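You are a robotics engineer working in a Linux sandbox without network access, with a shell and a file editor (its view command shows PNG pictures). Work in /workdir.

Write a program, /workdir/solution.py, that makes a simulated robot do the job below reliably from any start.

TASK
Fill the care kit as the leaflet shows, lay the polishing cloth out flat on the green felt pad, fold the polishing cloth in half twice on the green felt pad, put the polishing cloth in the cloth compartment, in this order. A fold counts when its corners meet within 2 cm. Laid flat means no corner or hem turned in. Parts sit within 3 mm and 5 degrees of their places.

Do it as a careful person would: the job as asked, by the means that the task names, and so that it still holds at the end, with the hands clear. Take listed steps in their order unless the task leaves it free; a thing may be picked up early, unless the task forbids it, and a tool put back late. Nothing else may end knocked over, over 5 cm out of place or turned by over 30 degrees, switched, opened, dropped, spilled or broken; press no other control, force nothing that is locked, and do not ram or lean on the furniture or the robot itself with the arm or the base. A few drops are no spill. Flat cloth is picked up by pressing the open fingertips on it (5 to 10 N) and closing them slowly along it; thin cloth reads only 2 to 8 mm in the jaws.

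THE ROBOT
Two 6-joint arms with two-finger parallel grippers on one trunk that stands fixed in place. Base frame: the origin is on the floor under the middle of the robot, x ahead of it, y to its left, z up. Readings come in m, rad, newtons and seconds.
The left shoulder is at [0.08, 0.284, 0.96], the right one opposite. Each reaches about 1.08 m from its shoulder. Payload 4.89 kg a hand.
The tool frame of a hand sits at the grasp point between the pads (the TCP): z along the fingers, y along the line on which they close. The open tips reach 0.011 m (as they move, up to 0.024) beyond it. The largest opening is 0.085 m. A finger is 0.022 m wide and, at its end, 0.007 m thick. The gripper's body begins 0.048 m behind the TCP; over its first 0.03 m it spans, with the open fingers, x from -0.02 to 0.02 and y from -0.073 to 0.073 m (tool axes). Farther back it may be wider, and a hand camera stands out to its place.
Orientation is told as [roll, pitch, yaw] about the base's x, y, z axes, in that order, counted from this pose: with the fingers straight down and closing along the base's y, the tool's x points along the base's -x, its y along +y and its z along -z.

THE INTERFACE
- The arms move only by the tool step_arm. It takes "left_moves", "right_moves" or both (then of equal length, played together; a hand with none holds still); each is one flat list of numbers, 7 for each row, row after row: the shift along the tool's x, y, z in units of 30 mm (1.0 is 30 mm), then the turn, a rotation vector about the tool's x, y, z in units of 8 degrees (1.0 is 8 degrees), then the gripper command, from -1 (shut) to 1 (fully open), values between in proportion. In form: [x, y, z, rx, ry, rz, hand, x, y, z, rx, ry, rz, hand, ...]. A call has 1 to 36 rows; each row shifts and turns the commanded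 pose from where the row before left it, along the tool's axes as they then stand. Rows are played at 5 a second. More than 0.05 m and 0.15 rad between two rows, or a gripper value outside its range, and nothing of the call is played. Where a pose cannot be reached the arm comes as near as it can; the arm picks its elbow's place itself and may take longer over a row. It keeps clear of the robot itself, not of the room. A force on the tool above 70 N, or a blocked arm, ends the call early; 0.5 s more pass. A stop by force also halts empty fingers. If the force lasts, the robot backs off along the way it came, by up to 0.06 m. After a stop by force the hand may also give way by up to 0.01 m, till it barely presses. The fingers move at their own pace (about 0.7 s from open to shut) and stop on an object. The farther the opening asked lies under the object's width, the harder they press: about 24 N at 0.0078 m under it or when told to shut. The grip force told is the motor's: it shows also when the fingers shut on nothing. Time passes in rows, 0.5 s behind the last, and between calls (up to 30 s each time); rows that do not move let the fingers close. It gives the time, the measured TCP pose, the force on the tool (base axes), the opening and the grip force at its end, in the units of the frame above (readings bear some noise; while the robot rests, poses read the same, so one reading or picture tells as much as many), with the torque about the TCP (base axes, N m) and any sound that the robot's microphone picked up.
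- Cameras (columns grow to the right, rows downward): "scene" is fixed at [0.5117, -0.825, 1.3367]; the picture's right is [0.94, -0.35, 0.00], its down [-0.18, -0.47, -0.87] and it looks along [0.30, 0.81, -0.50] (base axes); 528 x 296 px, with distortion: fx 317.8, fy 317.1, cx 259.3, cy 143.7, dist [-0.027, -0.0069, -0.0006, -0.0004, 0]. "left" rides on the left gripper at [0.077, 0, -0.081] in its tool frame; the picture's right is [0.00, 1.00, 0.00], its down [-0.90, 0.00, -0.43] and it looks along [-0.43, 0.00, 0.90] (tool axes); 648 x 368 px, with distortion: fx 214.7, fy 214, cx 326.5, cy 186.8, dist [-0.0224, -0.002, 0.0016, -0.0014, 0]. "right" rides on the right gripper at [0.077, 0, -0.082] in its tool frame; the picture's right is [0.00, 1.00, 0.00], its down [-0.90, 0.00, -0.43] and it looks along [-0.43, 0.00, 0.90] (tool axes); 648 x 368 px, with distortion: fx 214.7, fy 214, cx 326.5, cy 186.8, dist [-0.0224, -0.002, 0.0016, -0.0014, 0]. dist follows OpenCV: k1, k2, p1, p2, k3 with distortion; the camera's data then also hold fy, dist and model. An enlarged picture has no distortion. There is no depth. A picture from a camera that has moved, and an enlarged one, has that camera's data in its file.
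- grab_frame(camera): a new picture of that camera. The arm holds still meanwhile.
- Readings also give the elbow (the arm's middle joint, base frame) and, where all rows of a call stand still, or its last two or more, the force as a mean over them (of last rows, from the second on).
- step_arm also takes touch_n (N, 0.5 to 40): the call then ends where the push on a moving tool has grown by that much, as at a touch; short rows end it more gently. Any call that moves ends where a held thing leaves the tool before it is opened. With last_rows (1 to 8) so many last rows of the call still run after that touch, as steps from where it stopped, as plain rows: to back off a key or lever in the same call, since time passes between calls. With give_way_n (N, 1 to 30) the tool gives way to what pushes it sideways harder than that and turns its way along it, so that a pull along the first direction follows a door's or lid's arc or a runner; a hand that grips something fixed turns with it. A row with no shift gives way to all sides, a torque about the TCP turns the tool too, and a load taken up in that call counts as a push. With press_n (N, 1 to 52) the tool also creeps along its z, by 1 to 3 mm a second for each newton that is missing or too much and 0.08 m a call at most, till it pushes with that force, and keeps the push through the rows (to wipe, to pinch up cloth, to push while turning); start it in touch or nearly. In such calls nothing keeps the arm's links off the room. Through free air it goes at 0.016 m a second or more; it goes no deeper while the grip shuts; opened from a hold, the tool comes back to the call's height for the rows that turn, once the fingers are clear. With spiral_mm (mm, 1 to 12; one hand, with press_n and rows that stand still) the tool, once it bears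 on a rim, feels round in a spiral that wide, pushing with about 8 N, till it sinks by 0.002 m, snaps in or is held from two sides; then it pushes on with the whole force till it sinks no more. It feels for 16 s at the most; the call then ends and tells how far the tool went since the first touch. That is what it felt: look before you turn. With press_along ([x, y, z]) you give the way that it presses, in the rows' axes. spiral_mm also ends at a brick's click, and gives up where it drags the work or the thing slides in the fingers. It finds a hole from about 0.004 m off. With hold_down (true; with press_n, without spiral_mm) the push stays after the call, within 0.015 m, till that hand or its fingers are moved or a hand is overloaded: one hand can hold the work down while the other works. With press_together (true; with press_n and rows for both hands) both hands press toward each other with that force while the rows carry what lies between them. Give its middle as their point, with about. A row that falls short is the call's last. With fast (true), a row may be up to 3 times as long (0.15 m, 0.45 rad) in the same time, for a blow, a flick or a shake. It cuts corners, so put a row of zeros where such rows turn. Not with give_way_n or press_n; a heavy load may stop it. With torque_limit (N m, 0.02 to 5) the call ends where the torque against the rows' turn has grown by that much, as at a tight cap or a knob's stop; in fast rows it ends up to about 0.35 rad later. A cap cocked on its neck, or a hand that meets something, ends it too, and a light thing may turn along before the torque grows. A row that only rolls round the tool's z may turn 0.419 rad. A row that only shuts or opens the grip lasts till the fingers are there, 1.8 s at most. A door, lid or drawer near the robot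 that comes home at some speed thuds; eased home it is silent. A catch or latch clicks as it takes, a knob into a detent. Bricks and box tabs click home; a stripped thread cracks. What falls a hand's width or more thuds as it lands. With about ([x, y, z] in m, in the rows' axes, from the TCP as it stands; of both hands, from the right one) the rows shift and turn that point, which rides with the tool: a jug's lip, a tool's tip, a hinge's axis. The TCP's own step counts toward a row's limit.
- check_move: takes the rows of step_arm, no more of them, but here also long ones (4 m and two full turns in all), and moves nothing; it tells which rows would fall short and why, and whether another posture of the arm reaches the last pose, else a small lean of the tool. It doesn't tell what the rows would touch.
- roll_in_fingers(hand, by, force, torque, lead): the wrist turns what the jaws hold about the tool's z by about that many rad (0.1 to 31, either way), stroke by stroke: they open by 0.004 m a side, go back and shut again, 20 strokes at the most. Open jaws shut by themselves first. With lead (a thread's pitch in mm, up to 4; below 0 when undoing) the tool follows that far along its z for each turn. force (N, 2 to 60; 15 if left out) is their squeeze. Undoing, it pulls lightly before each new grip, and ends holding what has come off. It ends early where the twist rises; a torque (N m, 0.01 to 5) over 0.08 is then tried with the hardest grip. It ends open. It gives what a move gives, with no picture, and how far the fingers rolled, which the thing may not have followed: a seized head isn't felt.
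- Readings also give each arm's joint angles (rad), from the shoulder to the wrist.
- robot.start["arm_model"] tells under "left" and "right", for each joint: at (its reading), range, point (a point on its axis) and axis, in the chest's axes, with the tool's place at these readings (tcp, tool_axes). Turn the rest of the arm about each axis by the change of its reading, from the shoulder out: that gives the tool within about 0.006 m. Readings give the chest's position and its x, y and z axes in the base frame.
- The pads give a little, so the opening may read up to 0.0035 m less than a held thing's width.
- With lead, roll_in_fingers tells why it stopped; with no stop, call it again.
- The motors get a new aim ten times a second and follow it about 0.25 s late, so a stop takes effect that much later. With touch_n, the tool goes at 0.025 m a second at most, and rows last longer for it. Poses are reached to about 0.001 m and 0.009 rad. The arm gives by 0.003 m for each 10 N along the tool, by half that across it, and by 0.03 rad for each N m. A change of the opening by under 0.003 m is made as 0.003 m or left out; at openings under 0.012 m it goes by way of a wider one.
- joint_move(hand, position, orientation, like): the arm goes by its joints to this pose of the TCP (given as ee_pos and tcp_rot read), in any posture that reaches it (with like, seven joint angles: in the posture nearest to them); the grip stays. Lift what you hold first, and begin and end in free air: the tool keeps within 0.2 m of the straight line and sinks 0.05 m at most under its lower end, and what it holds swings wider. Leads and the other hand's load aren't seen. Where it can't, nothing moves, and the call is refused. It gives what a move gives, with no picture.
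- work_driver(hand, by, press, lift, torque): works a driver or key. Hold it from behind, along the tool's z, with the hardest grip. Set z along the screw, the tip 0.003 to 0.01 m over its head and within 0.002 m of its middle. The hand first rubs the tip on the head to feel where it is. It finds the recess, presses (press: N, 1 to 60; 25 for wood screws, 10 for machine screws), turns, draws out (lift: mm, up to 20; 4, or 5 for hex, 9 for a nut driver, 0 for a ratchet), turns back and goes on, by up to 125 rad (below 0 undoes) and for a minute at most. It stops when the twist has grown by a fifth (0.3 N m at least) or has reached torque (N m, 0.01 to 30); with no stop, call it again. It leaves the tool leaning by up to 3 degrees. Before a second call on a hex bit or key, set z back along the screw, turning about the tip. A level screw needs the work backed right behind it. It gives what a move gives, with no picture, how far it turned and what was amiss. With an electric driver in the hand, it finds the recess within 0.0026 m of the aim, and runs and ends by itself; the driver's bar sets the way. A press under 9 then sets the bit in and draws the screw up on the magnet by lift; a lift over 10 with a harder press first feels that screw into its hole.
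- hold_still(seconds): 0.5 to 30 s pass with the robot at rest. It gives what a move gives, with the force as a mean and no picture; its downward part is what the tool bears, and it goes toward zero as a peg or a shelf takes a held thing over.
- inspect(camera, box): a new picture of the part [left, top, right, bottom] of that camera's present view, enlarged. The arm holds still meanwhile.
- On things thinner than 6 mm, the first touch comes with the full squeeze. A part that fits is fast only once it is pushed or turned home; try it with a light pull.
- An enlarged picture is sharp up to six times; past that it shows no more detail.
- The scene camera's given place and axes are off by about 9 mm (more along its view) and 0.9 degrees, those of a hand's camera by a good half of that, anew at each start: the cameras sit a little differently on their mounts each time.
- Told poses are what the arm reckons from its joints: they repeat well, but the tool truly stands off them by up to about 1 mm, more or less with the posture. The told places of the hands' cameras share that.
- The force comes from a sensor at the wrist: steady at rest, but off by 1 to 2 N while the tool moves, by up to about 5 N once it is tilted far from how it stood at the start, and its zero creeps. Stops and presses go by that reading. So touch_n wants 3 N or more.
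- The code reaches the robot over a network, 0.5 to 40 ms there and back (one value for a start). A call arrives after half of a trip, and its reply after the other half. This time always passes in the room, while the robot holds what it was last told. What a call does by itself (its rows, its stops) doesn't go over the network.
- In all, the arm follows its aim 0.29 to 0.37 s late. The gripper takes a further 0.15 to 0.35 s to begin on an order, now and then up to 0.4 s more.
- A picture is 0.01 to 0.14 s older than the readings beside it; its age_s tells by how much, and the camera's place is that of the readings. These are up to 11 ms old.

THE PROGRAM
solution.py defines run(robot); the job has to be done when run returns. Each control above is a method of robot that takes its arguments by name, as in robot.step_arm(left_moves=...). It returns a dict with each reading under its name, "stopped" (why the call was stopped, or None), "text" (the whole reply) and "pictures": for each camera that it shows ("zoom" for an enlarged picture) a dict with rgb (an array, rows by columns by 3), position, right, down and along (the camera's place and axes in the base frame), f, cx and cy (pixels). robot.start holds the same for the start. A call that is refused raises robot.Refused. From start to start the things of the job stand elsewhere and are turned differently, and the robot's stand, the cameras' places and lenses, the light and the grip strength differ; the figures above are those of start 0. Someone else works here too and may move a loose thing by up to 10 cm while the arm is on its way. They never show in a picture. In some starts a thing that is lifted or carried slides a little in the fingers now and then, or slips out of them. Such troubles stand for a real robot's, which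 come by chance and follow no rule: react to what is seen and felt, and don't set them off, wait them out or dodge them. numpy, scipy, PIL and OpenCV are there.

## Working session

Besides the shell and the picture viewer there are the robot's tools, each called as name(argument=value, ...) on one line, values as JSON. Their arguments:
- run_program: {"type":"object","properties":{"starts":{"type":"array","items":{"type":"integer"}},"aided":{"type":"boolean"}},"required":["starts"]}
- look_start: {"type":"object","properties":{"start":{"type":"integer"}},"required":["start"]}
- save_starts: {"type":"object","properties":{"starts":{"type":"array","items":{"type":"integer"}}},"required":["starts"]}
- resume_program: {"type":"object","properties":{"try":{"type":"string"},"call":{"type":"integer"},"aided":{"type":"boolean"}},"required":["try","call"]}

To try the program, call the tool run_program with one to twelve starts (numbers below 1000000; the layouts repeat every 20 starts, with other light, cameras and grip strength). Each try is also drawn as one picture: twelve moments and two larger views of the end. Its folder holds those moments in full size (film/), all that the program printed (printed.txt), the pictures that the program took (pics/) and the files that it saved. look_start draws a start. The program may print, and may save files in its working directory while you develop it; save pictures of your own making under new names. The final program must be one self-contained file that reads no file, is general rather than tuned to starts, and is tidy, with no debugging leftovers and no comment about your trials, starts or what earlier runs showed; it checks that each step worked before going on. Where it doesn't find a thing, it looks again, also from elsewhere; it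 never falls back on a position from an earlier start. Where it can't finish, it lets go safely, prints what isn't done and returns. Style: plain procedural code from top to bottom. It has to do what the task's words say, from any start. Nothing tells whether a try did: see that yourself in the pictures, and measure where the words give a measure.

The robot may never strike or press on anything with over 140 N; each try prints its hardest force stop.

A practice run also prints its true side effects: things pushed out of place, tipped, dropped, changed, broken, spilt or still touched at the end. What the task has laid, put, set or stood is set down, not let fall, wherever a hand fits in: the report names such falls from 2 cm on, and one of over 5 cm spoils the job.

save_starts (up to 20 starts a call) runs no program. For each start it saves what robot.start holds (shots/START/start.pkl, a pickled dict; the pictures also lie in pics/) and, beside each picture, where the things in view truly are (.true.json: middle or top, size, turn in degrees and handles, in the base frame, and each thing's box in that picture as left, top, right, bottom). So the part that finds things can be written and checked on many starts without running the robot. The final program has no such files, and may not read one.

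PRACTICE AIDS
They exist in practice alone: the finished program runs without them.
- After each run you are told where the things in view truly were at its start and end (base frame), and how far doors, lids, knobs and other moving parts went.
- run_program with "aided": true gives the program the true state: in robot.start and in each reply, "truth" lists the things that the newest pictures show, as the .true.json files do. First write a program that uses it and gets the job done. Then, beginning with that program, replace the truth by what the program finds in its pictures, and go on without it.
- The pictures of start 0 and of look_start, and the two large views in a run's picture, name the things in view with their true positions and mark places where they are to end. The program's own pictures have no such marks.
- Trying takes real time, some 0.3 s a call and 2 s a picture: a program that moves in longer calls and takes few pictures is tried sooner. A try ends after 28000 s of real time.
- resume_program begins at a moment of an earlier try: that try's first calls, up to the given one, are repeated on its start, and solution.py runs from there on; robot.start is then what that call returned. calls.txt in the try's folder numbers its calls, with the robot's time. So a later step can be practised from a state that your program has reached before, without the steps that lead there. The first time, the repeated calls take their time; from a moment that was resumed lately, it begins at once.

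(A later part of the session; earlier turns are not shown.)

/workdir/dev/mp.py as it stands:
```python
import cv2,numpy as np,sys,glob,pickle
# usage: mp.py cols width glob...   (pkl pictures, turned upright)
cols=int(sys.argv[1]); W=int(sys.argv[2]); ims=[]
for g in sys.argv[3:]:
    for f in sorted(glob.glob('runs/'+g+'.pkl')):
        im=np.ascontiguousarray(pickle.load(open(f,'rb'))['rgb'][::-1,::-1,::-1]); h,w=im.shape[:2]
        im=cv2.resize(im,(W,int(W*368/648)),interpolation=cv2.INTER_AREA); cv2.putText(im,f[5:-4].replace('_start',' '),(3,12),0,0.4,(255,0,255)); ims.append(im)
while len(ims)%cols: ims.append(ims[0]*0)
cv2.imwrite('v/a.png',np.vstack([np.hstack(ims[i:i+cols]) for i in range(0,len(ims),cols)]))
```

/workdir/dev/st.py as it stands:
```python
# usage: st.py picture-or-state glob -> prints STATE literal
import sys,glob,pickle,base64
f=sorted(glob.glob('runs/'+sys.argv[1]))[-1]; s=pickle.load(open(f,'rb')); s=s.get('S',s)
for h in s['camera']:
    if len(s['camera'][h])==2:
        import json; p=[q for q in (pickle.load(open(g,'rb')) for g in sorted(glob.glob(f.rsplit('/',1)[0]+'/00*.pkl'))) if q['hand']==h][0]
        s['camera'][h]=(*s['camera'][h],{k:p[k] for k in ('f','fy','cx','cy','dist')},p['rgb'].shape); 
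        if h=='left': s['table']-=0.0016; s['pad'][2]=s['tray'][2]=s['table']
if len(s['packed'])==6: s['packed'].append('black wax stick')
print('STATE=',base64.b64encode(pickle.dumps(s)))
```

```bash
cd /workdir && for s in 1 14 19 11; do echo "=== $s"; sed -n '13,200p' runs/039_start$s/log.txt | grep -vE "let_go|park|look_down|hang_before|PIC|STATE|watch_pad" | cut -c1-175; done; python3 dev/mp.py 5 280 '039_start1/00[4-9]*' '039_start1/01*' '039_start14/00[4-9]*' '039_start14/01*'  '039_start19/00[4-9]*' '039_start19/01*' '039_start11/00[4-9]*' '039_start11/01*'
```

```text
=== 1
#11 t=27.0 draw_onto_pad/drag l q=[0.7859, 0.3641, 0.7594, -1.3642, -0.1519, 0.7365] F=[-2.1, 1.1, 1.7] w=0.0017  
#12 t=31.4 draw_onto_pad/drag l q=[0.8785, 0.3649, 0.7594, -1.3662, -0.1055, 0.4949] F=[-1.4, 1.3, 1.2] w=0.0017  
   cloth ([[0.696, 0.549, 0.744], [0.878, 0.367, 0.771], [0.7, 0.158, 0.744], [0.628, 0.353, 0.6]], 0.771, 0.72) [253, 253, 259, 276, 303, 391]
   spans [0.133, 0.188]
#17 t=51.1 draw_onto_pad/drag l q=[0.7891, 0.3646, 0.7597, 1.5671, -0.0068, -0.729] F=[1.0, -1.0, -1.5] w=0.0017  
#18 t=55.4 draw_onto_pad/drag l q=[0.8771, 0.3638, 0.7589, 1.564, -0.0071, -0.497] F=[0.5, -0.2, -1.4] w=0.0017  
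   cloth ([[0.687, 0.179, 0.744], [0.877, 0.36, 0.771], [0.697, 0.568, 0.741], [0.626, 0.373, 0.588]], 0.771, 0.69) [256, 258, 264, 277, 311, 389]
   spans [0.183, 0.2]
#20 t=63.4 draw_onto_pad/drag l q=[0.9517, 0.2225, 0.7596, 1.1326, -0.0105, -0.2717] F=[0.8, -0.5, -0.8] w=0.0017  
#21 t=69.6 draw_onto_pad/drag l q=[0.9637, 0.098, 0.755, 0.7918, 0.153, -0.1482] F=[1.4, 0.6, 0.6] w=0.0017  
#22 t=73.7 spread_cloth/lay_corner_down l q=[0.984, 0.0782, 0.83, 0.7891, 0.2891, -0.1964] F=[1.5, 0.1, -0.9] w=0.0316  
   cloth ([[0.714, 0.127, 0.744], [0.997, 0.084, 0.757], [1.021, 0.365, 0.744], [0.736, 0.403, 0.742]], 0.757, 0.92) [277, 282, 287, 288, 388, 412]
   corners [[1.029, 0.359], [0.739, 0.403], [0.712, 0.122], [1.006, 0.07]] blunt 0.015 area 1.001
#25 t=79.9 fold_once/pinch l q=[0.8821, 0.3651, 0.7537, -1.728, 0.0003, 0.002] F=[0.6, -0.5, 0.6] w=0.04  
#25 t=79.9 fold_once/pinch r q=[0.863, 0.1181, 0.759, 1.3957, 0.0606, 0.3315] F=[-0.8, -0.4, -0.4] w=0.04  
#26 t=81.5 fold_once/pinch l q=[0.8817, 0.3661, 0.7426, -1.717, -0.0027, -0.0047] F=[-0.1, 0.2, 1.2] w=0.04 stopped in row 5 (left hand): the force on the tool changed by as m
#27 t=83.1 fold_once/pinch r q=[0.8626, 0.1178, 0.7463, 1.396, 0.0583, 0.3299] F=[-0.2, 0.1, 1.1] w=0.04 stopped in row 6 (right hand): the force on the tool changed by as muc
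#28 t=91.7 fold_once/pinch l q=[0.8817, 0.3667, 0.744, -1.717, -0.0052, -0.0013] F=[-2.2, 0.7, 7.1] w=0.0055  
#28 t=91.7 fold_once/pinch r q=[0.8626, 0.1173, 0.7479, 1.3957, 0.0597, 0.3266] F=[-1.7, -0.9, 6.6] w=0.002  
   pinch left [0.13, 0.135]
   pinch right [0.128, 0.135]
#31 t=97.8 fold_once l q=[0.8636, 0.294, 0.9093, -2.948, -0.0043, 0.0012] F=[0.8, -0.1, -0.5] w=0.002  
#31 t=97.8 fold_once r q=[0.6231, 0.2291, 0.9083, 0.1615, 0.2611, 0.2959] F=[-0.1, -0.7, -0.8] w=0.002  
#32 t=102.5 fold_once l q=[0.9072, 0.1298, 0.7521, -2.946, -0.0045, 0.0022] F=[0.3, 0.3, 0.8] w=0.002  
#32 t=102.5 fold_once r q=[0.6662, 0.0649, 0.7525, 0.1636, 0.2626, 0.2957] F=[-1.0, -0.3, -0.1] w=0.002  
   cloth ([[0.62, 0.19, 0.735], [0.619, 0.181, 0.723], [0.895, 0.263, 0.744], [0.905, 0.263, 0.744]], 0.756, 0.5) [10, 15, 285, 289, 294, 298]
#38 t=118.4 fold_again l q=[0.578, 0.1425, 0.7299, -1.3324, 1.305, 0.3214] F=[2.5, 2.9, 2.8] w=0.0635  
#39 t=119.8 fold_again l q=[0.6401, 0.1565, 0.727, -1.3244, 1.3128, 0.3273] F=[2.5, 3.0, 1.1] w=0.0635  
#40 t=121.8 fold_again l q=[0.637, 0.1564, 0.7479, -1.3264, 1.3135, 0.3247] F=[2.5, 3.1, 1.4] w=0.002  
#41 t=127.3 fold_again l q=[0.9078, 0.2244, 0.7582, -1.328, -0.0044, -0.0031] F=[0.7, -0.3, 1.1] w=0.002  
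   cloth ([[0.923, 0.266, 0.747], [0.926, 0.264, 0.748], [0.895, 0.263, 0.744], [0.904, 0.262, 0.744]], 0.774, 0.27) [4, 9, 20, 22, 28, 31]
   corners [[0.928, 0.259], [0.772, 0.235], [0.803, 0.091], [0.931, 0.113]] blunt 0.017 area 0.278
#47 t=140.7 stow_cloth r q=[0.787, 0.1615, 0.7561, 1.779, 0.5958, 0.1259] F=[-0.9, -1.1, -0.6] w=0.0339  
#48 t=142.2 stow_cloth r q=[0.8053, 0.1671, 0.7571, 1.7892, 0.6, 0.1255] F=[-1.5, -1.0, -0.6] w=0.0339  
#49 t=144.0 stow_cloth r q=[0.8129, 0.1687, 0.7547, 1.7748, 0.5958, 0.1309] F=[-1.4, -1.1, -0.3] w=0.0041  
#50 t=147.0 stow_cloth r q=[0.8808, 0.1843, 0.9445, 1.7853, 0.4839, 0.3076] F=[-1.2, -1.4, -1.5] w=0.0041  
#51 t=150.3 stow_cloth r q=[0.992, -0.0994, 0.9574, 1.577, 0.4269, 0.1068] F=[-1.2, -0.8, -1.1] w=0.0041  
#52 t=154.9 stow_cloth r q=[0.8438, -0.0988, 0.759, 1.567, 0.0, 0.007] F=[0.7, 0.1, 0.9] w=0.0041  
=== 14
#11 t=29.0 draw_onto_pad/drag l q=[0.7361, 0.2645, 0.76, -1.3668, -0.1502, 0.7338] F=[-0.6, 0.2, 1.9] w=0.0015  
#12 t=33.5 draw_onto_pad/drag l q=[0.8298, 0.2652, 0.7601, -1.3725, -0.0969, 0.4915] F=[-0.4, -0.2, 1.0] w=0.0015  
   cloth ([[0.624, 0.447, 0.741], [0.83, 0.264, 0.767], [0.646, 0.057, 0.744], [0.578, 0.244, 0.589]], 0.767, 0.69) [252, 258, 277, 278, 309, 391]
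   spans [0.21, 0.167]
#14 t=41.5 draw_onto_pad/drag l q=[0.9016, 0.1221, 0.7599, -1.8124, 0.0694, 0.2692] F=[-0.1, 0.5, 0.5] w=0.0015  
#15 t=47.8 draw_onto_pad/drag l q=[0.913, -0.0027, 0.7539, -2.15, 0.1932, 0.0116] F=[-0.3, 0.9, -0.1] w=0.0015  
#16 t=51.9 spread_cloth/lay_corner_down l q=[0.9332, -0.0231, 0.8314, -2.158, 0.3236, -0.0556] F=[0.2, -0.1, -0.9] w=0.0316  
   cloth ([[0.921, 0.26, 0.744], [0.929, -0.024, 0.752], [0.644, -0.015, 0.744], [0.633, 0.261, 0.744]], 0.758, 0.93) [276, 284, 285, 288, 390, 411]
   corners [[0.924, 0.251], [0.643, 0.252], [0.654, -0.02], [0.939, -0.03]] blunt 0.016 area 0.95
#19 t=58.1 spread_cloth/smoothed_corners l q=[0.6947, 0.3147, 1.02, -0.0, -0.004, 0.002] F=[-0.3, -0.1, 0.1] w=0.0  
#20 t=60.5 smoothed_corners/stroke r q=[0.6747, 0.0006, 0.7587, -0.0, -0.002, 0.003] F=[0.2, 0.2, 0.4] w=0.0  
#21 t=62.2 smoothed_corners/stroke r q=[0.6746, 0.0004, 0.7452, -0.0, 0.005, 0.0] F=[-0.3, 0.2, 2.5] w=0.0 stopped in row 6 (right hand): the force on the tool changed by as m
#22 t=63.9 smoothed_corners/stroke r q=[0.6758, -0.0203, 0.7451, 0.002, 0.007, 0.002] F=[-0.4, 2.6, 4.6] w=0.0  
#23 t=65.3 smoothed_corners/stroke r q=[0.6749, -0.0229, 0.8422, 0.0, -0.003, -0.004] F=[0.1, 0.6, 0.0] w=0.0  
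   cloth ([[0.921, 0.26, 0.744], [0.93, -0.023, 0.752], [0.645, -0.036, 0.744], [0.63, 0.256, 0.744]], 0.754, 0.96) [283, 285, 291, 292, 405, 410]
   corners [[0.923, 0.251], [0.639, 0.246], [0.656, -0.041], [0.939, -0.03]] blunt 0.015 area 0.977
#27 t=74.7 fold_once/pinch l q=[0.7811, 0.2314, 0.7524, -1.552, -0.004, -0.0021] F=[-0.2, -0.1, 0.6] w=0.04  
#27 t=74.7 fold_once/pinch r q=[0.7969, -0.0207, 0.7532, 1.611, 0.002, 0.0011] F=[-0.4, 0.6, 1.1] w=0.04  
#28 t=76.2 fold_once/pinch l q=[0.7815, 0.2337, 0.7435, -1.552, 0.002, 0.0] F=[0.6, 0.1, 1.6] w=0.04 stopped in row 5 (left hand): the force on the tool changed by as much as 
#29 t=77.8 fold_once/pinch r q=[0.7973, -0.0205, 0.7441, 1.611, 0.002, 0.0011] F=[0.0, -0.1, 1.4] w=0.04 stopped in row 5 (right hand): the force on the tool changed by as muc
#30 t=86.8 fold_once/pinch l q=[0.7827, 0.2334, 0.7451, -1.552, 0.009, 0.0002] F=[1.1, -0.6, 7.3] w=0.0059  
#30 t=86.8 fold_once/pinch r q=[0.7972, -0.0204, 0.7455, 1.612, 0.0029, 0.0021] F=[-3.0, -1.1, 9.0] w=0.0053  
   pinch left [0.127, 0.143]
   pinch right [0.126, 0.135]
#33 t=92.8 fold_once l q=[0.8175, 0.2806, 0.909, -2.916, -0.0055, -0.0074] F=[0.0, 0.1, -0.1] w=0.0015  
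#33 t=92.8 fold_once r q=[0.5733, 0.2148, 0.9085, 0.2454, -0.0651, 0.2393] F=[0.2, -0.2, -0.1] w=0.0019  
#34 t=97.5 fold_once l q=[0.8617, 0.1157, 0.7514, -2.917, 0.0044, -0.0103] F=[-0.3, 0.4, 0.3] w=0.0015  
#34 t=97.5 fold_once r q=[0.6162, 0.0497, 0.7519, 0.248, -0.0604, 0.2385] F=[0.0, 0.7, -0.3] w=0.0019  
   cloth ([[0.861, 0.235, 0.744], [0.58, 0.176, 0.733], [0.567, 0.176, 0.734], [0.847, 0.263, 0.744]], 0.757, 0.52) [13, 31, 281, 287, 293, 300]
#40 t=113.3 fold_again l q=[0.5285, 0.1215, 0.7295, -1.3036, 1.2993, 0.3514] F=[0.4, 1.1, -1.1] w=0.0645  
#41 t=114.8 fold_again l q=[0.5905, 0.1391, 0.7275, -1.3064, 1.3039, 0.3573] F=[-0.3, 0.9, -1.7] w=0.0645  
#42 t=116.9 fold_again l q=[0.587, 0.1376, 0.748, -1.3024, 1.2995, 0.3545] F=[0.5, 1.0, -1.8] w=0.0019  
#43 t=122.5 fold_again l q=[0.8647, 0.2128, 0.7616, -1.307, 0.0068, 0.0018] F=[0.9, -0.4, 5.2] w=0.0019  
   cloth ([[0.861, 0.235, 0.744], [0.864, 0.253, 0.753], [0.882, 0.258, 0.744], [0.846, 0.263, 0.744]], 0.782, 0.27) [20, 21, 22, 31, 32, 36]
   corners [[0.882, 0.248], [0.734, 0.224], [0.769, 0.092], [0.896, 0.106]] blunt 0.027 area 0.252
#49 t=137.1 stow_cloth r q=[0.7528, 0.1468, 0.7569, 1.8316, 0.5909, 0.1555] F=[0.2, 0.3, 1.1] w=0.0341  
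#50 t=138.5 stow_cloth r q=[0.7696, 0.1515, 0.7562, 1.8296, 0.5893, 0.1538] F=[0.4, -0.1, 1.3] w=0.0341  
#51 t=140.4 stow_cloth r q=[0.7776, 0.1545, 0.7543, 1.8274, 0.5925, 0.161] F=[-0.2, -0.4, 1.1] w=0.004  
#52 t=143.6 stow_cloth r q=[0.8454, 0.1723, 0.9441, 1.8329, 0.355, 0.2208] F=[-0.2, -0.6, -0.1] w=0.004  
#53 t=147.5 stow_cloth r q=[0.9398, -0.1998, 0.9571, 1.5651, 0.1591, 0.0101] F=[-0.2, 0.5, 0.1] w=0.0037  
#54 t=152.2 stow_cloth r q=[0.7937, -0.2003, 0.7595, 1.572, -0.004, -0.0] F=[0.5, -0.1, 1.5] w=0.0043  
=== 19
#12 t=31.9 draw_onto_pad/drag l q=[0.7829, 0.3136, 0.7601, -1.3646, -0.1512, 0.7387] F=[-0.6, 1.1, -0.5] w=0.0016  
#13 t=36.4 draw_onto_pad/drag l q=[0.8759, 0.3135, 0.7595, -1.3685, -0.0993, 0.4931] F=[-0.8, 1.3, 0.2] w=0.0016  
   cloth ([[0.689, 0.499, 0.741], [0.875, 0.32, 0.773], [0.694, 0.11, 0.744], [0.642, 0.31, 0.589]], 0.773, 0.69) [247, 258, 260, 279, 297, 389]
   spans [0.199, 0.184]
#15 t=44.5 draw_onto_pad/drag l q=[0.9514, 0.1724, 0.7606, -1.814, 0.1558, 0.2389] F=[-0.3, 0.6, -0.1] w=0.0016  
#16 t=50.8 draw_onto_pad/drag l q=[0.9634, 0.0478, 0.7557, -2.1547, 0.2903, -0.0126] F=[-0.4, 0.3, 1.6] w=0.0016  
#17 t=54.9 spread_cloth/lay_corner_down l q=[0.9829, 0.0281, 0.8313, -2.1564, 0.4211, -0.0748] F=[0.0, -0.2, -0.3] w=0.0317  
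   cloth ([[0.993, 0.3, 0.744], [0.985, 0.012, 0.752], [0.7, 0.047, 0.744], [0.71, 0.322, 0.744]], 0.763, 0.92) [275, 284, 287, 288, 387, 414]
   corners [[0.987, 0.293], [0.715, 0.314], [0.706, 0.05], [0.985, 0.012]] blunt 0.012 area 0.91
#20 t=61.3 spread_cloth/smoothed_corners l q=[0.7454, 0.366, 1.0204, 0.0, 0.002, 0.003] F=[-0.1, 0.4, -0.7] w=0.0  
#21 t=63.8 smoothed_corners/stroke r q=[0.7281, 0.068, 0.7587, 0.0, 0.0, 0.003] F=[0.2, 0.0, 0.6] w=0.0  
#22 t=65.5 smoothed_corners/stroke r q=[0.7282, 0.0681, 0.7458, -0.0, 0.0, 0.003] F=[-0.4, -0.8, 2.1] w=0.0 stopped in row 6 (right hand): the force on the tool changed by as 
#23 t=67.4 smoothed_corners/stroke r q=[0.7265, 0.0393, 0.7456, 0.001, 0.002, 0.007] F=[0.0, 2.7, 5.1] w=0.0  
#24 t=68.9 smoothed_corners/stroke r q=[0.7275, 0.0371, 0.8421, 0.002, 0.002, -0.002] F=[-0.4, 0.1, 0.2] w=0.0  
   cloth ([[0.993, 0.3, 0.744], [0.986, 0.012, 0.751], [0.701, 0.018, 0.744], [0.703, 0.314, 0.744]], 0.755, 0.96) [285, 288, 290, 296, 406, 414]
   corners [[0.987, 0.293], [0.709, 0.307], [0.706, 0.022], [0.985, 0.012]] blunt 0.013 area 0.95
#28 t=75.3 smoothed_corners/stroke l q=[0.9656, 0.2735, 0.7572, 0.0002, 0.096, -0.0159] F=[-0.3, 0.5, 1.2] w=0.0  
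#29 t=76.9 smoothed_corners/stroke l q=[0.9664, 0.2746, 0.7463, 0.0002, 0.096, -0.0159] F=[0.0, 0.3, 1.2] w=0.0 stopped in row 5 (left hand): the force on the tool changed by 
#30 t=78.4 smoothed_corners/stroke l q=[0.9813, 0.2737, 0.7462, 0.0002, 0.095, -0.0159] F=[-2.8, 1.1, 4.4] w=0.0  
#31 t=79.9 smoothed_corners/stroke l q=[0.9819, 0.2736, 0.8435, 0.0002, 0.147, -0.0238] F=[0.0, 0.2, -0.6] w=0.0  
   cloth ([[1.006, 0.297, 0.744], [0.986, 0.012, 0.751], [0.7, 0.02, 0.744], [0.711, 0.317, 0.744]], 0.755, 0.96) [286, 286, 296, 297, 411, 413]
   corners [[1.0, 0.289], [0.716, 0.309], [0.706, 0.024], [0.986, 0.012]] blunt 0.012 area 0.949
#34 t=84.6 smoothed_corners/stroke l q=[0.9769, 0.2697, 0.7568, -0.0006, 0.091, -0.014] F=[0.1, 0.5, 0.0] w=0.0  
#35 t=86.1 smoothed_corners/stroke l q=[0.9773, 0.2706, 0.7464, -0.0008, 0.1, -0.016] F=[0.5, 0.6, 1.6] w=0.0 stopped in row 5 (left hand): the force on the tool changed by as
#36 t=87.6 smoothed_corners/stroke l q=[0.979, 0.2868, 0.7461, -0.0009, 0.1, -0.018] F=[-0.3, -1.4, 3.6] w=0.0  
#37 t=89.2 smoothed_corners/stroke l q=[0.9775, 0.2877, 0.8436, -0.0009, 0.115, -0.016] F=[0.3, 0.4, -0.4] w=0.0  
   cloth ([[1.005, 0.314, 0.744], [0.995, 0.023, 0.748], [0.705, 0.024, 0.744], [0.711, 0.317, 0.744]], 0.754, 0.96) [290, 291, 293, 294, 409, 417]
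   corners [[0.999, 0.305], [0.716, 0.309], [0.71, 0.027], [0.992, 0.023]] blunt 0.013 area 0.966
#40 t=95.1 fold_once/pinch l q=[0.8571, 0.2919, 0.753, -1.583, -0.0041, -0.005] F=[0.1, 0.6, 0.1] w=0.04  
#40 t=95.1 fold_once/pinch r q=[0.8512, 0.0408, 0.754, 1.559, 0.0024, 0.03] F=[-0.1, -0.1, 0.5] w=0.04  
#41 t=96.7 fold_once/pinch l q=[0.8568, 0.2921, 0.7441, -1.583, 0.003, 0.004] F=[0.1, 1.1, 1.3] w=0.04 stopped in row 5 (left hand): the force on the tool changed by as much a
#42 t=98.3 fold_once/pinch r q=[0.8512, 0.0405, 0.7445, 1.559, 0.0014, 0.03] F=[-0.3, -0.2, 1.2] w=0.04 stopped in row 5 (right hand): the force on the tool changed by as much
#43 t=102.1 fold_once/pinch l q=[0.8569, 0.2923, 0.7458, -1.581, 0.005, 0.0039] F=[-2.4, 1.0, 7.9] w=0.002  
#43 t=102.1 fold_once/pinch r q=[0.852, 0.0407, 0.7461, 1.559, 0.0034, 0.03] F=[1.8, 0.2, 6.2] w=0.002  
   pinch left [0.131, 0.134]
   pinch right [0.131, 0.132]
#46 t=108.2 fold_once l q=[0.865, 0.2794, 0.9081, -2.873, 0.0019, -0.0067] F=[0.0, 1.2, -0.4] w=0.002  
#46 t=108.2 fold_once r q=[0.6218, 0.2151, 0.9096, 0.2677, -0.0358, 0.2452] F=[0.0, -0.9, 0.4] w=0.002  
#47 t=112.9 fold_once l q=[0.9104, 0.1149, 0.7517, -2.873, 0.0102, 0.0007] F=[-0.6, 1.5, -0.2] w=0.002  
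#47 t=112.9 fold_once r q=[0.6664, 0.0496, 0.7504, 0.2677, -0.0358, 0.2452] F=[-0.3, -0.5, 0.5] w=0.002  
   cloth ([[0.902, 0.248, 0.744], [0.621, 0.172, 0.726], [0.616, 0.174, 0.733], [0.902, 0.249, 0.744]], 0.753, 0.51) [1, 9, 292, 292, 296, 296]
#53 t=128.7 fold_again l q=[0.5775, 0.118, 0.7299, -1.319, 1.3036, 0.3353] F=[-0.2, -1.3, 0.6] w=0.0641  
#54 t=130.2 fold_again l q=[0.6407, 0.1349, 0.7277, -1.309, 1.3021, 0.3489] F=[-1.0, -1.1, 0.0] w=0.0641  
#55 t=132.3 fold_again l q=[0.6361, 0.1338, 0.7479, -1.3124, 1.3098, 0.3433] F=[0.1, -1.2, -0.5] w=0.002  
#56 t=137.8 fold_again l q=[0.8928, 0.2001, 0.7579, -1.314, -0.0029, -0.0008] F=[-0.3, 0.7, 0.1] w=0.002  
   cloth ([[0.901, 0.248, 0.744], [0.898, 0.248, 0.754], [0.904, 0.249, 0.745], [0.9, 0.249, 0.744]], 0.759, 0.26) [1, 3, 4, 10, 10, 11]
   corners [[0.896, 0.244], [0.762, 0.211], [0.799, 0.075], [0.93, 0.109]] blunt 0.018 area 0.241
#62 t=152.4 stow_cloth r q=[0.7792, 0.143, 0.7565, 1.834, 0.5861, 0.1579] F=[-0.2, 0.7, 1.5] w=0.0337  
#63 t=153.9 stow_cloth r q=[0.7975, 0.1473, 0.7565, 1.834, 0.5832, 0.1571] F=[-3.3, -0.7, 2.2] w=0.034  
#64 t=155.8 stow_cloth r q=[0.806, 0.1504, 0.7533, 1.834, 0.5996, 0.1616] F=[-1.3, 0.2, 0.1] w=0.0104  
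=== 11
#12 t=30.6 draw_onto_pad/drag l q=[0.7369, 0.3645, 0.7596, -1.3665, -0.1591, 0.732] F=[0.6, 4.4, 1.7] w=0.0016  
#13 t=35.0 draw_onto_pad/drag l q=[0.8299, 0.3649, 0.7595, -1.3665, -0.103, 0.4883] F=[1.0, 3.3, 0.6] w=0.0016  
   cloth ([[0.66, 0.543, 0.741], [0.829, 0.367, 0.776], [0.659, 0.157, 0.744], [0.588, 0.349, 0.61]], 0.778, 0.73) [245, 245, 246, 272, 293, 386]
   spans [0.208, 0.171]
#15 t=43.0 draw_onto_pad/drag l q=[0.9011, 0.2217, 0.7599, -1.8127, 0.0638, 0.2665] F=[0.5, 2.0, 0.1] w=0.0016  
#16 t=49.2 draw_onto_pad/drag l q=[0.9117, 0.0965, 0.7555, -2.1618, 0.0491, 0.0803] F=[0.1, 1.0, 0.0] w=0.0016  
#17 t=53.2 spread_cloth/lay_corner_down l q=[0.9307, 0.0767, 0.8309, -2.1589, 0.1854, 0.0307] F=[0.2, 0.6, -0.7] w=0.0316  
   cloth ([[0.947, 0.334, 0.744], [0.932, 0.054, 0.744], [0.651, 0.088, 0.744], [0.662, 0.361, 0.744]], 0.763, 0.91) [273, 280, 283, 286, 385, 409]
   corners [[0.938, 0.335], [0.658, 0.365], [0.646, 0.095], [0.921, 0.06]] blunt 0.016 area 0.935
#20 t=59.8 spread_cloth/smoothed_corners l q=[0.6965, 0.415, 1.02, 0.0, -0.002, -0.002] F=[0.2, -0.1, -0.1] w=0.0  
#21 t=62.2 smoothed_corners/stroke r q=[0.6685, 0.1129, 0.7582, -0.002, 0.002, -0.0] F=[-0.5, 0.7, 0.2] w=0.0  
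#22 t=63.8 smoothed_corners/stroke r q=[0.6678, 0.1133, 0.7458, -0.002, 0.002, -0.0] F=[-0.3, 0.1, 1.7] w=0.0 stopped in row 5 (right hand): the force on the tool changed by a
#23 t=65.4 smoothed_corners/stroke r q=[0.6669, 0.0899, 0.7457, -0.001, 0.003, 0.004] F=[-0.1, 1.7, 3.7] w=0.0  
#24 t=66.8 smoothed_corners/stroke r q=[0.6665, 0.0892, 0.8429, -0.002, -0.002, -0.005] F=[0.1, 0.0, -0.3] w=0.0  
   cloth ([[0.947, 0.334, 0.744], [0.933, 0.054, 0.744], [0.651, 0.066, 0.744], [0.66, 0.36, 0.744]], 0.755, 0.95) [280, 282, 288, 294, 399, 410]
   corners [[0.938, 0.334], [0.658, 0.362], [0.646, 0.073], [0.922, 0.058]] blunt 0.016 area 0.959
#28 t=73.6 smoothed_corners/stroke l q=[0.9042, 0.0803, 0.7594, 0.0009, 0.078, -0.0279] F=[-0.2, 0.1, 0.0] w=0.0  
#29 t=75.3 smoothed_corners/stroke l q=[0.9036, 0.0795, 0.7458, 0.0009, 0.076, -0.0279] F=[0.0, 0.5, 1.8] w=0.0 stopped in row 6 (left hand): the force on the tool changed by 
#30 t=76.7 smoothed_corners/stroke l q=[0.9207, 0.0783, 0.7456, 0.0009, 0.076, -0.0279] F=[-2.2, 0.5, 3.3] w=0.0  
#31 t=78.1 smoothed_corners/stroke l q=[0.9218, 0.079, 0.843, 0.0006, 0.1131, -0.0428] F=[-0.6, -0.2, -1.0] w=0.0  
   cloth ([[0.947, 0.334, 0.744], [0.947, 0.051, 0.744], [0.656, 0.063, 0.744], [0.664, 0.352, 0.744]], 0.753, 0.94) [283, 284, 289, 291, 398, 413]
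   corners [[0.939, 0.335], [0.663, 0.357], [0.652, 0.069], [0.938, 0.058]] blunt 0.015 area 0.969
#34 t=83.7 smoothed_corners/stroke l q=[0.9175, 0.3158, 0.7576, -0.002, -0.003, -0.002] F=[0.0, 0.4, 0.5] w=0.0  
#35 t=85.2 smoothed_corners/stroke l q=[0.9177, 0.3159, 0.7451, -0.002, -0.003, -0.002] F=[-0.1, 0.2, 1.9] w=0.0 stopped in row 5 (left hand): the force on the tool changed by
#36 t=86.7 smoothed_corners/stroke l q=[0.9348, 0.3149, 0.745, -0.002, -0.003, -0.002] F=[-2.6, 0.2, 4.6] w=0.0  
#37 t=89.1 smoothed_corners/stroke l q=[0.9346, 0.3141, 0.8422, -0.001, 0.005, 0.005] F=[-0.3, 0.3, -0.1] w=0.0  
   cloth ([[0.962, 0.333, 0.744], [0.947, 0.051, 0.744], [0.656, 0.063, 0.744], [0.667, 0.355, 0.744]], 0.753, 0.96) [282, 291, 292, 296, 408, 413]
   corners [[0.952, 0.333], [0.664, 0.358], [0.651, 0.07], [0.937, 0.058]] blunt 0.015 area 0.982
#40 t=93.6 smoothed_corners/stroke l q=[0.9298, 0.3151, 0.7587, 0.0, -0.003, -0.003] F=[-0.7, 0.1, 0.4] w=0.0  
#41 t=95.3 smoothed_corners/stroke l q=[0.9305, 0.315, 0.7452, 0.0, -0.002, -0.003] F=[0.0, -0.1, 1.7] w=0.0 stopped in row 6 (left hand): the force on the tool changed by as 
#42 t=96.9 smoothed_corners/stroke l q=[0.9317, 0.332, 0.7451, 0.0, 0.0, -0.005] F=[-0.1, -1.7, 3.7] w=0.0  
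#43 t=98.3 smoothed_corners/stroke l q=[0.9311, 0.3342, 0.8419, 0.0, 0.002, 0.003] F=[0.1, 0.3, -0.5] w=0.0  
#44 t=102.1 fold_once/pinch l q=[0.8064, 0.3305, 0.7529, -1.653, -0.0016, 0.0051] F=[0.1, 0.1, 0.2] w=0.04  
#44 t=102.1 fold_once/pinch r q=[0.7947, 0.0792, 0.7544, 1.527, 0.0031, 0.0019] F=[-0.8, 0.5, 0.8] w=0.04  
#45 t=103.7 fold_once/pinch l q=[0.8066, 0.3305, 0.7438, -1.66, 0.003, -0.0003] F=[-0.2, 0.0, 2.0] w=0.04 stopped in row 5 (left hand): the force on the tool changed by as muc
#46 t=105.1 fold_once/pinch r q=[0.7947, 0.0791, 0.7447, 1.526, 0.0031, 0.0019] F=[-0.1, 0.4, 0.9] w=0.04 stopped in row 5 (right hand): the force on the tool changed by as mu
#47 t=108.8 fold_once/pinch l q=[0.808, 0.3303, 0.7452, -1.66, 0.0072, 0.0024] F=[1.9, 0.0, 6.2] w=0.002  
#47 t=108.8 fold_once/pinch r q=[0.7949, 0.0795, 0.7459, 1.527, 0.0029, -0.0021] F=[-1.2, 0.8, 6.8] w=0.002  
   pinch left [0.128, 0.136]
   pinch right [0.119, 0.144]
#50 t=114.7 fold_once l q=[0.8134, 0.2947, 0.9085, -2.917, 0.0052, -0.0091] F=[-0.1, 0.3, 0.0] w=0.002  
#50 t=114.7 fold_once r q=[0.5714, 0.2277, 0.9092, 0.272, -0.068, 0.2437] F=[-0.7, 0.7, 0.0] w=0.002  
#51 t=119.3 fold_once l q=[0.8573, 0.1306, 0.7499, -2.916, -0.0015, -0.0024] F=[-0.2, 0.8, 0.4] w=0.002  
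#51 t=119.3 fold_once r q=[0.6156, 0.0647, 0.7516, 0.2738, -0.0671, 0.2315] F=[-0.7, 0.4, 0.3] w=0.002  
   cloth ([[0.858, 0.264, 0.744], [0.571, 0.204, 0.73], [0.564, 0.171, 0.728], [0.84, 0.263, 0.744]], 0.759, 0.53) [18, 34, 276, 291, 294, 309]
#57 t=134.9 fold_again l q=[0.5268, 0.1588, 0.7303, -1.3596, 1.3116, 0.284] F=[-2.0, 4.1, 0.1] w=0.064  
#58 t=136.3 fold_again l q=[0.5901, 0.1708, 0.728, -1.3576, 1.3247, 0.2896] F=[-2.5, 4.5, -0.1] w=0.064  
#59 t=138.3 fold_again l q=[0.5873, 0.1697, 0.7482, -1.356, 1.3175, 0.2803] F=[-2.2, 4.6, -0.6] w=0.002  
#60 t=143.7 fold_again l q=[0.8363, 0.2243, 0.7596, -1.358, 0.003, -0.0045] F=[1.0, -0.3, 5.0] w=0.002  
   cloth ([[0.856, 0.264, 0.744], [0.849, 0.263, 0.747], [0.875, 0.238, 0.747], [0.839, 0.263, 0.744]], 0.775, 0.26) [8, 10, 17, 32, 36, 44]
   corners [[0.849, 0.263], [0.71, 0.243], [0.736, 0.11], [0.877, 0.127]] blunt 0.019 area 0.251
#66 t=159.0 stow_cloth r q=[0.7219, 0.1722, 0.7567, 1.761, 0.5961, 0.1148] F=[-0.9, -0.9, 1.7] w=0.034  
#67 t=160.6 stow_cloth r q=[0.742, 0.1759, 0.7568, 1.772, 0.6026, 0.1229] F=[-3.0, -0.8, 3.2] w=0.034  
#68 t=163.2 stow_cloth r q=[0.751, 0.1775, 0.7557, 1.7604, 0.6065, 0.1185] F=[1.1, -1.6, 4.2] w=0.0032  
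#69 t=166.2 stow_cloth r q=[0.8207, 0.1909, 0.9432, 1.766, 0.3269, 0.2063] F=[-0.7, -0.4, 0.2] w=0.0027  
#70 t=169.4 stow_cloth r q=[0.9404, -0.1004, 0.9557, 1.5686, 0.2509, 0.051] F=[-0.8, 0.0, -0.4] w=0.0027  
#71 t=174.0 stow_cloth r q=[0.7931, -0.0995, 0.7598, 1.571, -0.0, 0.005] F=[0.5, 0.0, 2.6] w=0.0027  
```

View /workdir/v/a.png

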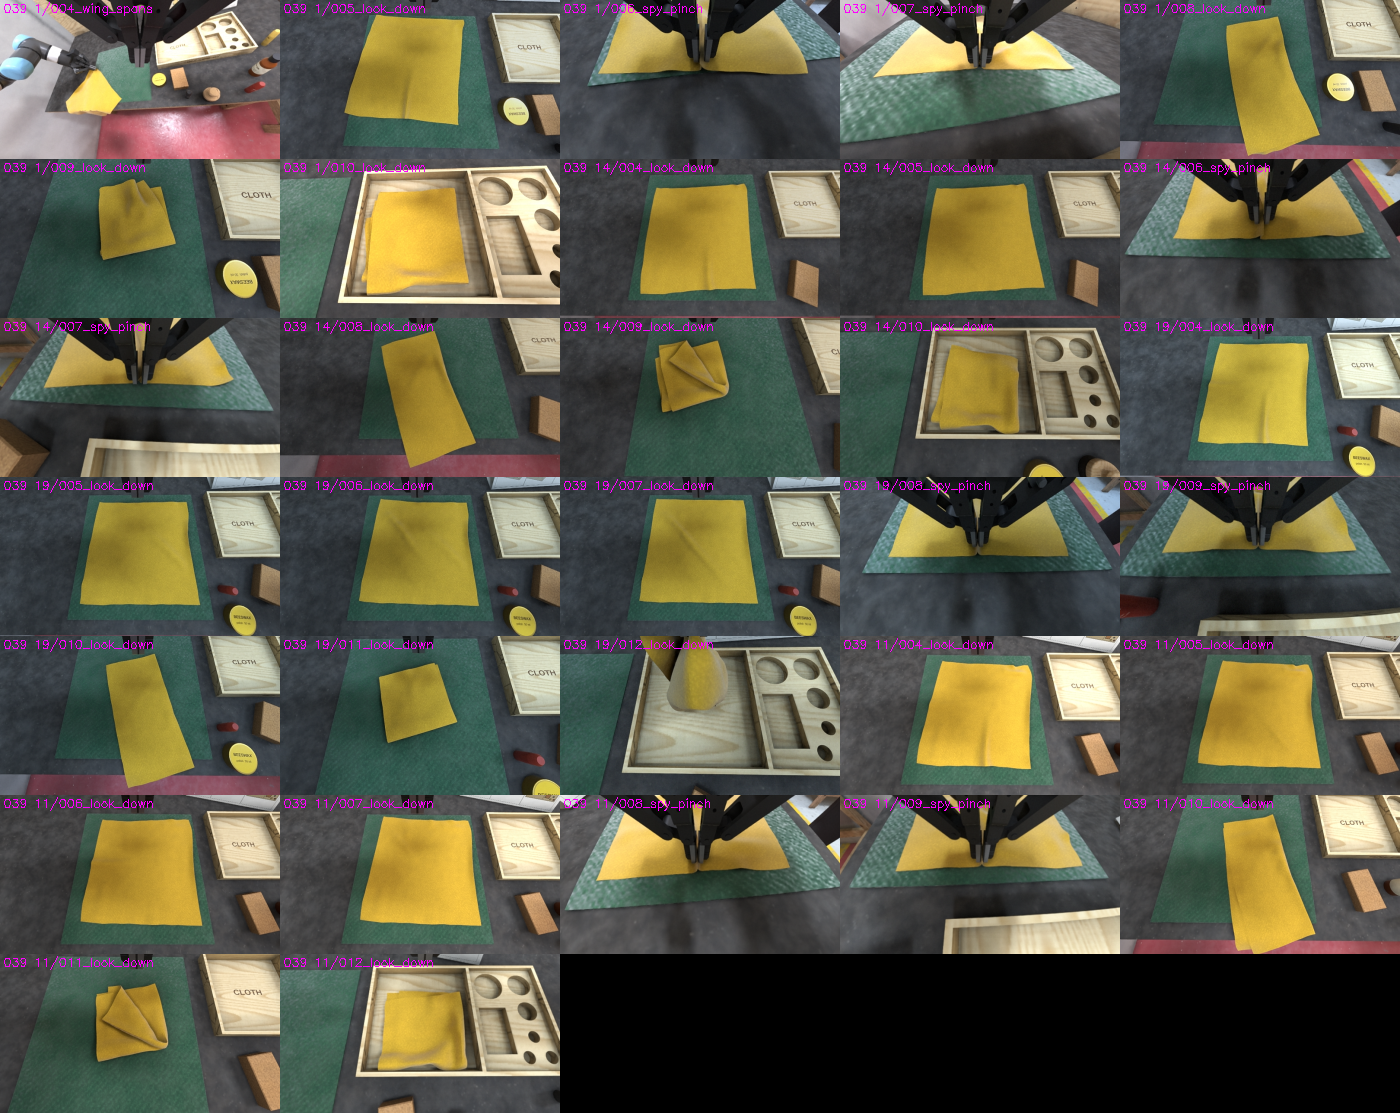

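```bash
cd /workdir && ls && wc -l src/* dev/* && cat mk.sh && cat src/00_head.py src/10_motion.py
```

```text
__pycache__
dev
mk.sh
mont.py
pics
runs
shots
solution.py
src
stack.py
start0
tab.py
v
    47 src/00_head.py
   148 src/10_motion.py
   263 src/20_vision.py
   210 src/30_find.py
    97 src/35_survey.py
   196 src/40_kit.py
   193 src/50_spread.py
   143 src/60_fold.py
   223 dev/base.py
    23 dev/d1.py
    78 dev/dbg.py
    18 dev/e1.py
    14 dev/e10.py
    22 dev/e11.py
    15 dev/e12.py
     7 dev/e13.py
    21 dev/e14.py
    16 dev/e15.py
    23 dev/e16.py
    20 dev/e17.py
    18 dev/e18.py
     9 dev/e19.py
    25 dev/e2.py
    16 dev/e20.py
    14 dev/e21.py
    16 dev/e22.py
    18 dev/e23.py
    17 dev/e3.py
    27 dev/e4.py
    24 dev/e5.py
    15 dev/e6.py
    17 dev/e7.py
    16 dev/e8.py
    17 dev/e9.py
    15 dev/kin.py
    12 dev/m1.py
    15 dev/m4.py
    12 dev/mm.py
     9 dev/mp.py
    21 dev/off.py
    20 dev/r_chk.py
    11 dev/r_cloth.py
    24 dev/r_draws.py
     3 dev/r_kit.py
     3 dev/r_spread.py
    10 dev/st.py
    19 dev/t1.py
     9 dev/t10.py
    10 dev/t11.py
    48 dev/t2.py
    21 dev/t3.py
    19 dev/t4.py
    21 dev/t5.py
    17 dev/t6.py
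    19 dev/t7.py
    13 dev/t7b.py
    15 dev/t8.py
    18 dev/t9.py
    10 dev/vis.py
  2420 total
#!/bin/bash
cd /workdir; cat src/*.py dev/dbg.py > solution.py; [ -n "$2" ] && python3 dev/st.py "$2" >> solution.py; cat dev/$1.py >> solution.py; python3 -m py_compile solution.py
"""Fill the care kit, lay the polishing cloth flat, fold it twice and put it in its compartment."""
import cv2
import numpy as np
from scipy import ndimage
from scipy.spatial import ConvexHull
from scipy.spatial.transform import Rotation

HANDS = ("left", "right")
UP = np.array([0.0, 0.0, 1.0])
QUARTER = np.pi / 2

# What the robot knows at the moment: last readings, grip commands, camera corrections, things found.
S = {}


def vec(*values):
    return np.array(values, float)


def unit(v):
    return v / (np.linalg.norm(v) + 1e-12)


def heading(angle):
    return vec(np.cos(angle), np.sin(angle), 0)


def bearing(v):
    return float(np.arctan2(v[1], v[0]))


def wrap(angle, period=2 * np.pi):
    return (angle + period / 2) % period - period / 2


def turn(angle):
    return Rotation.from_rotvec([0, 0, angle]).as_matrix()


def at_height(p, z):
    return vec(p[0], p[1], z)


def apart(a, b):
    return float(np.hypot(a[0] - b[0], a[1] - b[1]))


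# ---------------------------------------------------------------- moving the arms
#
# A pose is [x, y, z, yaw, lean x, lean y]: the place of the shut fingertips, the turn of the hand
# about its fingers, and the way in which the fingers are tipped from straight down (rad).

FINGERS_DOWN = np.diag([-1.0, 1.0, -1.0])
TIP = 0.023
WIDEST = 0.085
LONGEST_STRETCH = 0.80


def pose(tip, yaw=0.0, lean=(0.0, 0.0)):
    return vec(tip[0], tip[1], tip[2], yaw, lean[0], lean[1])


def shifted(q, by):
    return q + np.r_[by, 0, 0, 0]


def tool_axes(q):
    return Rotation.from_rotvec([q[5], -q[4], 0]).as_matrix() @ turn(q[3]) @ FINGERS_DOWN


def tip_shortfall(width):
    """How far open fingertips stay behind the place of shut ones."""
    return 0.013 * (width / WIDEST) ** 2.7


def finger_boxes(width):
    """One finger and its half of the gripper's body, as boxes in the tool's axes, from the shut tip."""
    end, half = -tip_shortfall(width), width / 2
    return [((-0.011, half, end - 0.012), (0.011, half + 0.008, end)),
            ((-0.011, half, end - 0.039), (0.011, half + 0.013, end - 0.012)),
            ((-0.014, half, end - 0.057), (0.014, half + 0.027, end - 0.036)),
            ((-0.020, 0.4 * half + 0.003, -0.087), (0.020, 0.5 * half + 0.053, end - 0.058)),
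            ((-0.020, 0.0, -0.100), (0.020, 0.047, -0.071))]


def here(hand):
    axes = Rotation.from_euler("xyz", S["now"][hand + "_tcp_rot"]).as_matrix() @ FINGERS_DOWN
    tip = vec(*S["now"][hand + "_ee_pos"]) + TIP * axes[:, 2]
    lean = unit(axes[:2, 2]) * np.arccos(np.clip(-axes[2, 2], -1, 1))
    yaw = bearing((tool_axes(pose(tip, 0, lean)) @ FINGERS_DOWN).T @ -axes[:, 0])
    outward = arm_plane(hand, tip - 0.265 * axes[:, 2])
    return pose(tip, outward + wrap(yaw - outward), lean)


def opening(hand):
    return S["now"][hand + "_width"]


def arm_plane(hand, wrist):
    """Bearing of the plane in which the arm bends when its wrist is at this point."""
    out = wrist - S["base"][hand]
    side = 0.134 if hand == "left" else -0.134
    return bearing(out) + np.arcsin(np.clip(side / np.hypot(out[0], out[1]), -1, 1))


def stretch(hand, q):
    """Distance that upper arm and forearm have to span for a pose."""
    along = tool_axes(q)[:, 2]
    wrist = q[:3] - 0.265 * along
    across = heading(arm_plane(hand, wrist) + QUARTER)
    span = wrist - 0.1 * unit(np.cross(along, across)) - S["base"][hand]
    return np.linalg.norm(span - across * (span @ across))


def reachable(hand, tip, yaw=0.0, lean=(0.0, 0.0)):
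    """The pose, with the fingers tipped outward no more than the arm's reach demands."""
    outward = unit((tip - S["base"][hand])[:2])
    for extra in np.arange(0, 1.0, 0.02):
        q = pose(tip, yaw, np.add(lean, extra * outward))
        if stretch(hand, q) < LONGEST_STRETCH:
            break
    return q


def rows_between(a, b, count, width):
    rows = []
    points = [a + (b - a) * k / count for k in range(count + 1)]
    for p, q in zip(points, points[1:]):
        was, will = tool_axes(p), tool_axes(q)
        shift = was.T @ (q[:3] - TIP * will[:, 2] - p[:3] + TIP * was[:, 2])
        spin = Rotation.from_matrix(was.T @ will).as_rotvec()
        grip = np.clip(2 * width / WIDEST - 1, -1, 1)
        rows.append([float(v) for v in (*shift / 0.03, *spin / np.radians(8), grip)])
    return rows


def follow(ways, step=0.04, widths=None, **options):
    """Play poses for one hand or, in step, for both. Returns whether the last ones were reached."""
    rows = {hand: [] for hand in ways}
    last = {hand: here(hand) for hand in ways}
    for k in range(len(next(iter(ways.values())))):
        count = 1
        for hand, way in ways.items():
            change = way[k] - last[hand]
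            turning = abs(change[3]) + np.linalg.norm(change[4:])
            count = max(count, np.ceil(np.linalg.norm(change[:3]) / step), np.ceil(turning / 0.14))
        for hand, way in ways.items():
            if widths is not None:
                S["grip"][hand] = widths[k]
            rows[hand] += rows_between(last[hand], way[k], int(count), S["grip"][hand])
            last[hand] = way[k]
    for first in range(0, len(next(iter(rows.values()))), 36):
        moves = {hand + "_moves": sum(rows[hand][first:first + 36], []) for hand in ways}
        S["now"] = S["robot"].step_arm(**moves, **options)
        if S["now"]["stopped"] or "reach" in S["now"]["text"] or "would meet" in S["now"]["text"]:
            break
    return not S["now"]["stopped"] and all(
        np.linalg.norm(here(hand)[:3] - last[hand][:3]) < 0.012 for hand in ways)


def move(hand, *way, step=0.04, width=None, **options):
    if width is not None:
        S["grip"][hand] = width
    return follow({hand: way}, step, **options)


def settle(hand, q):
    """Take out what the arm still lags behind a pose."""
    if np.linalg.norm(here(hand)[:3] - q[:3]) > 0.0014:
        move(hand, q)


def set_grip(hands, width):
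    follow({hand: [here(hand)] * 2 for hand in hands}, widths=[width] * 2)


def touched():
    return "as was asked" in (S["now"]["stopped"] or "")


def begin(robot):
    start = robot.start
    chest = vec(*start["chest position"])
    S.clear()
    S.update(robot=robot, now=start, grey={}, mount={}, grip={}, base={}, camera={})
    for hand in HANDS:
        S["mount"][hand] = np.zeros(6)
        S["grip"][hand] = opening(hand)
        S["base"][hand] = chest + start["arm_model"][hand]["point"][0]
        q, pic = here(hand), start["pictures"][hand]
        view = np.column_stack([pic["right"], pic["down"], pic["along"]])
        lens = {key: pic[key] for key in ("f", "fy", "cx", "cy", "dist") if key in pic}
        S["camera"][hand] = (tool_axes(q).T @ (pic["position"] - q[:3]), tool_axes(q).T @ view, lens, pic["rgb"].shape)
```

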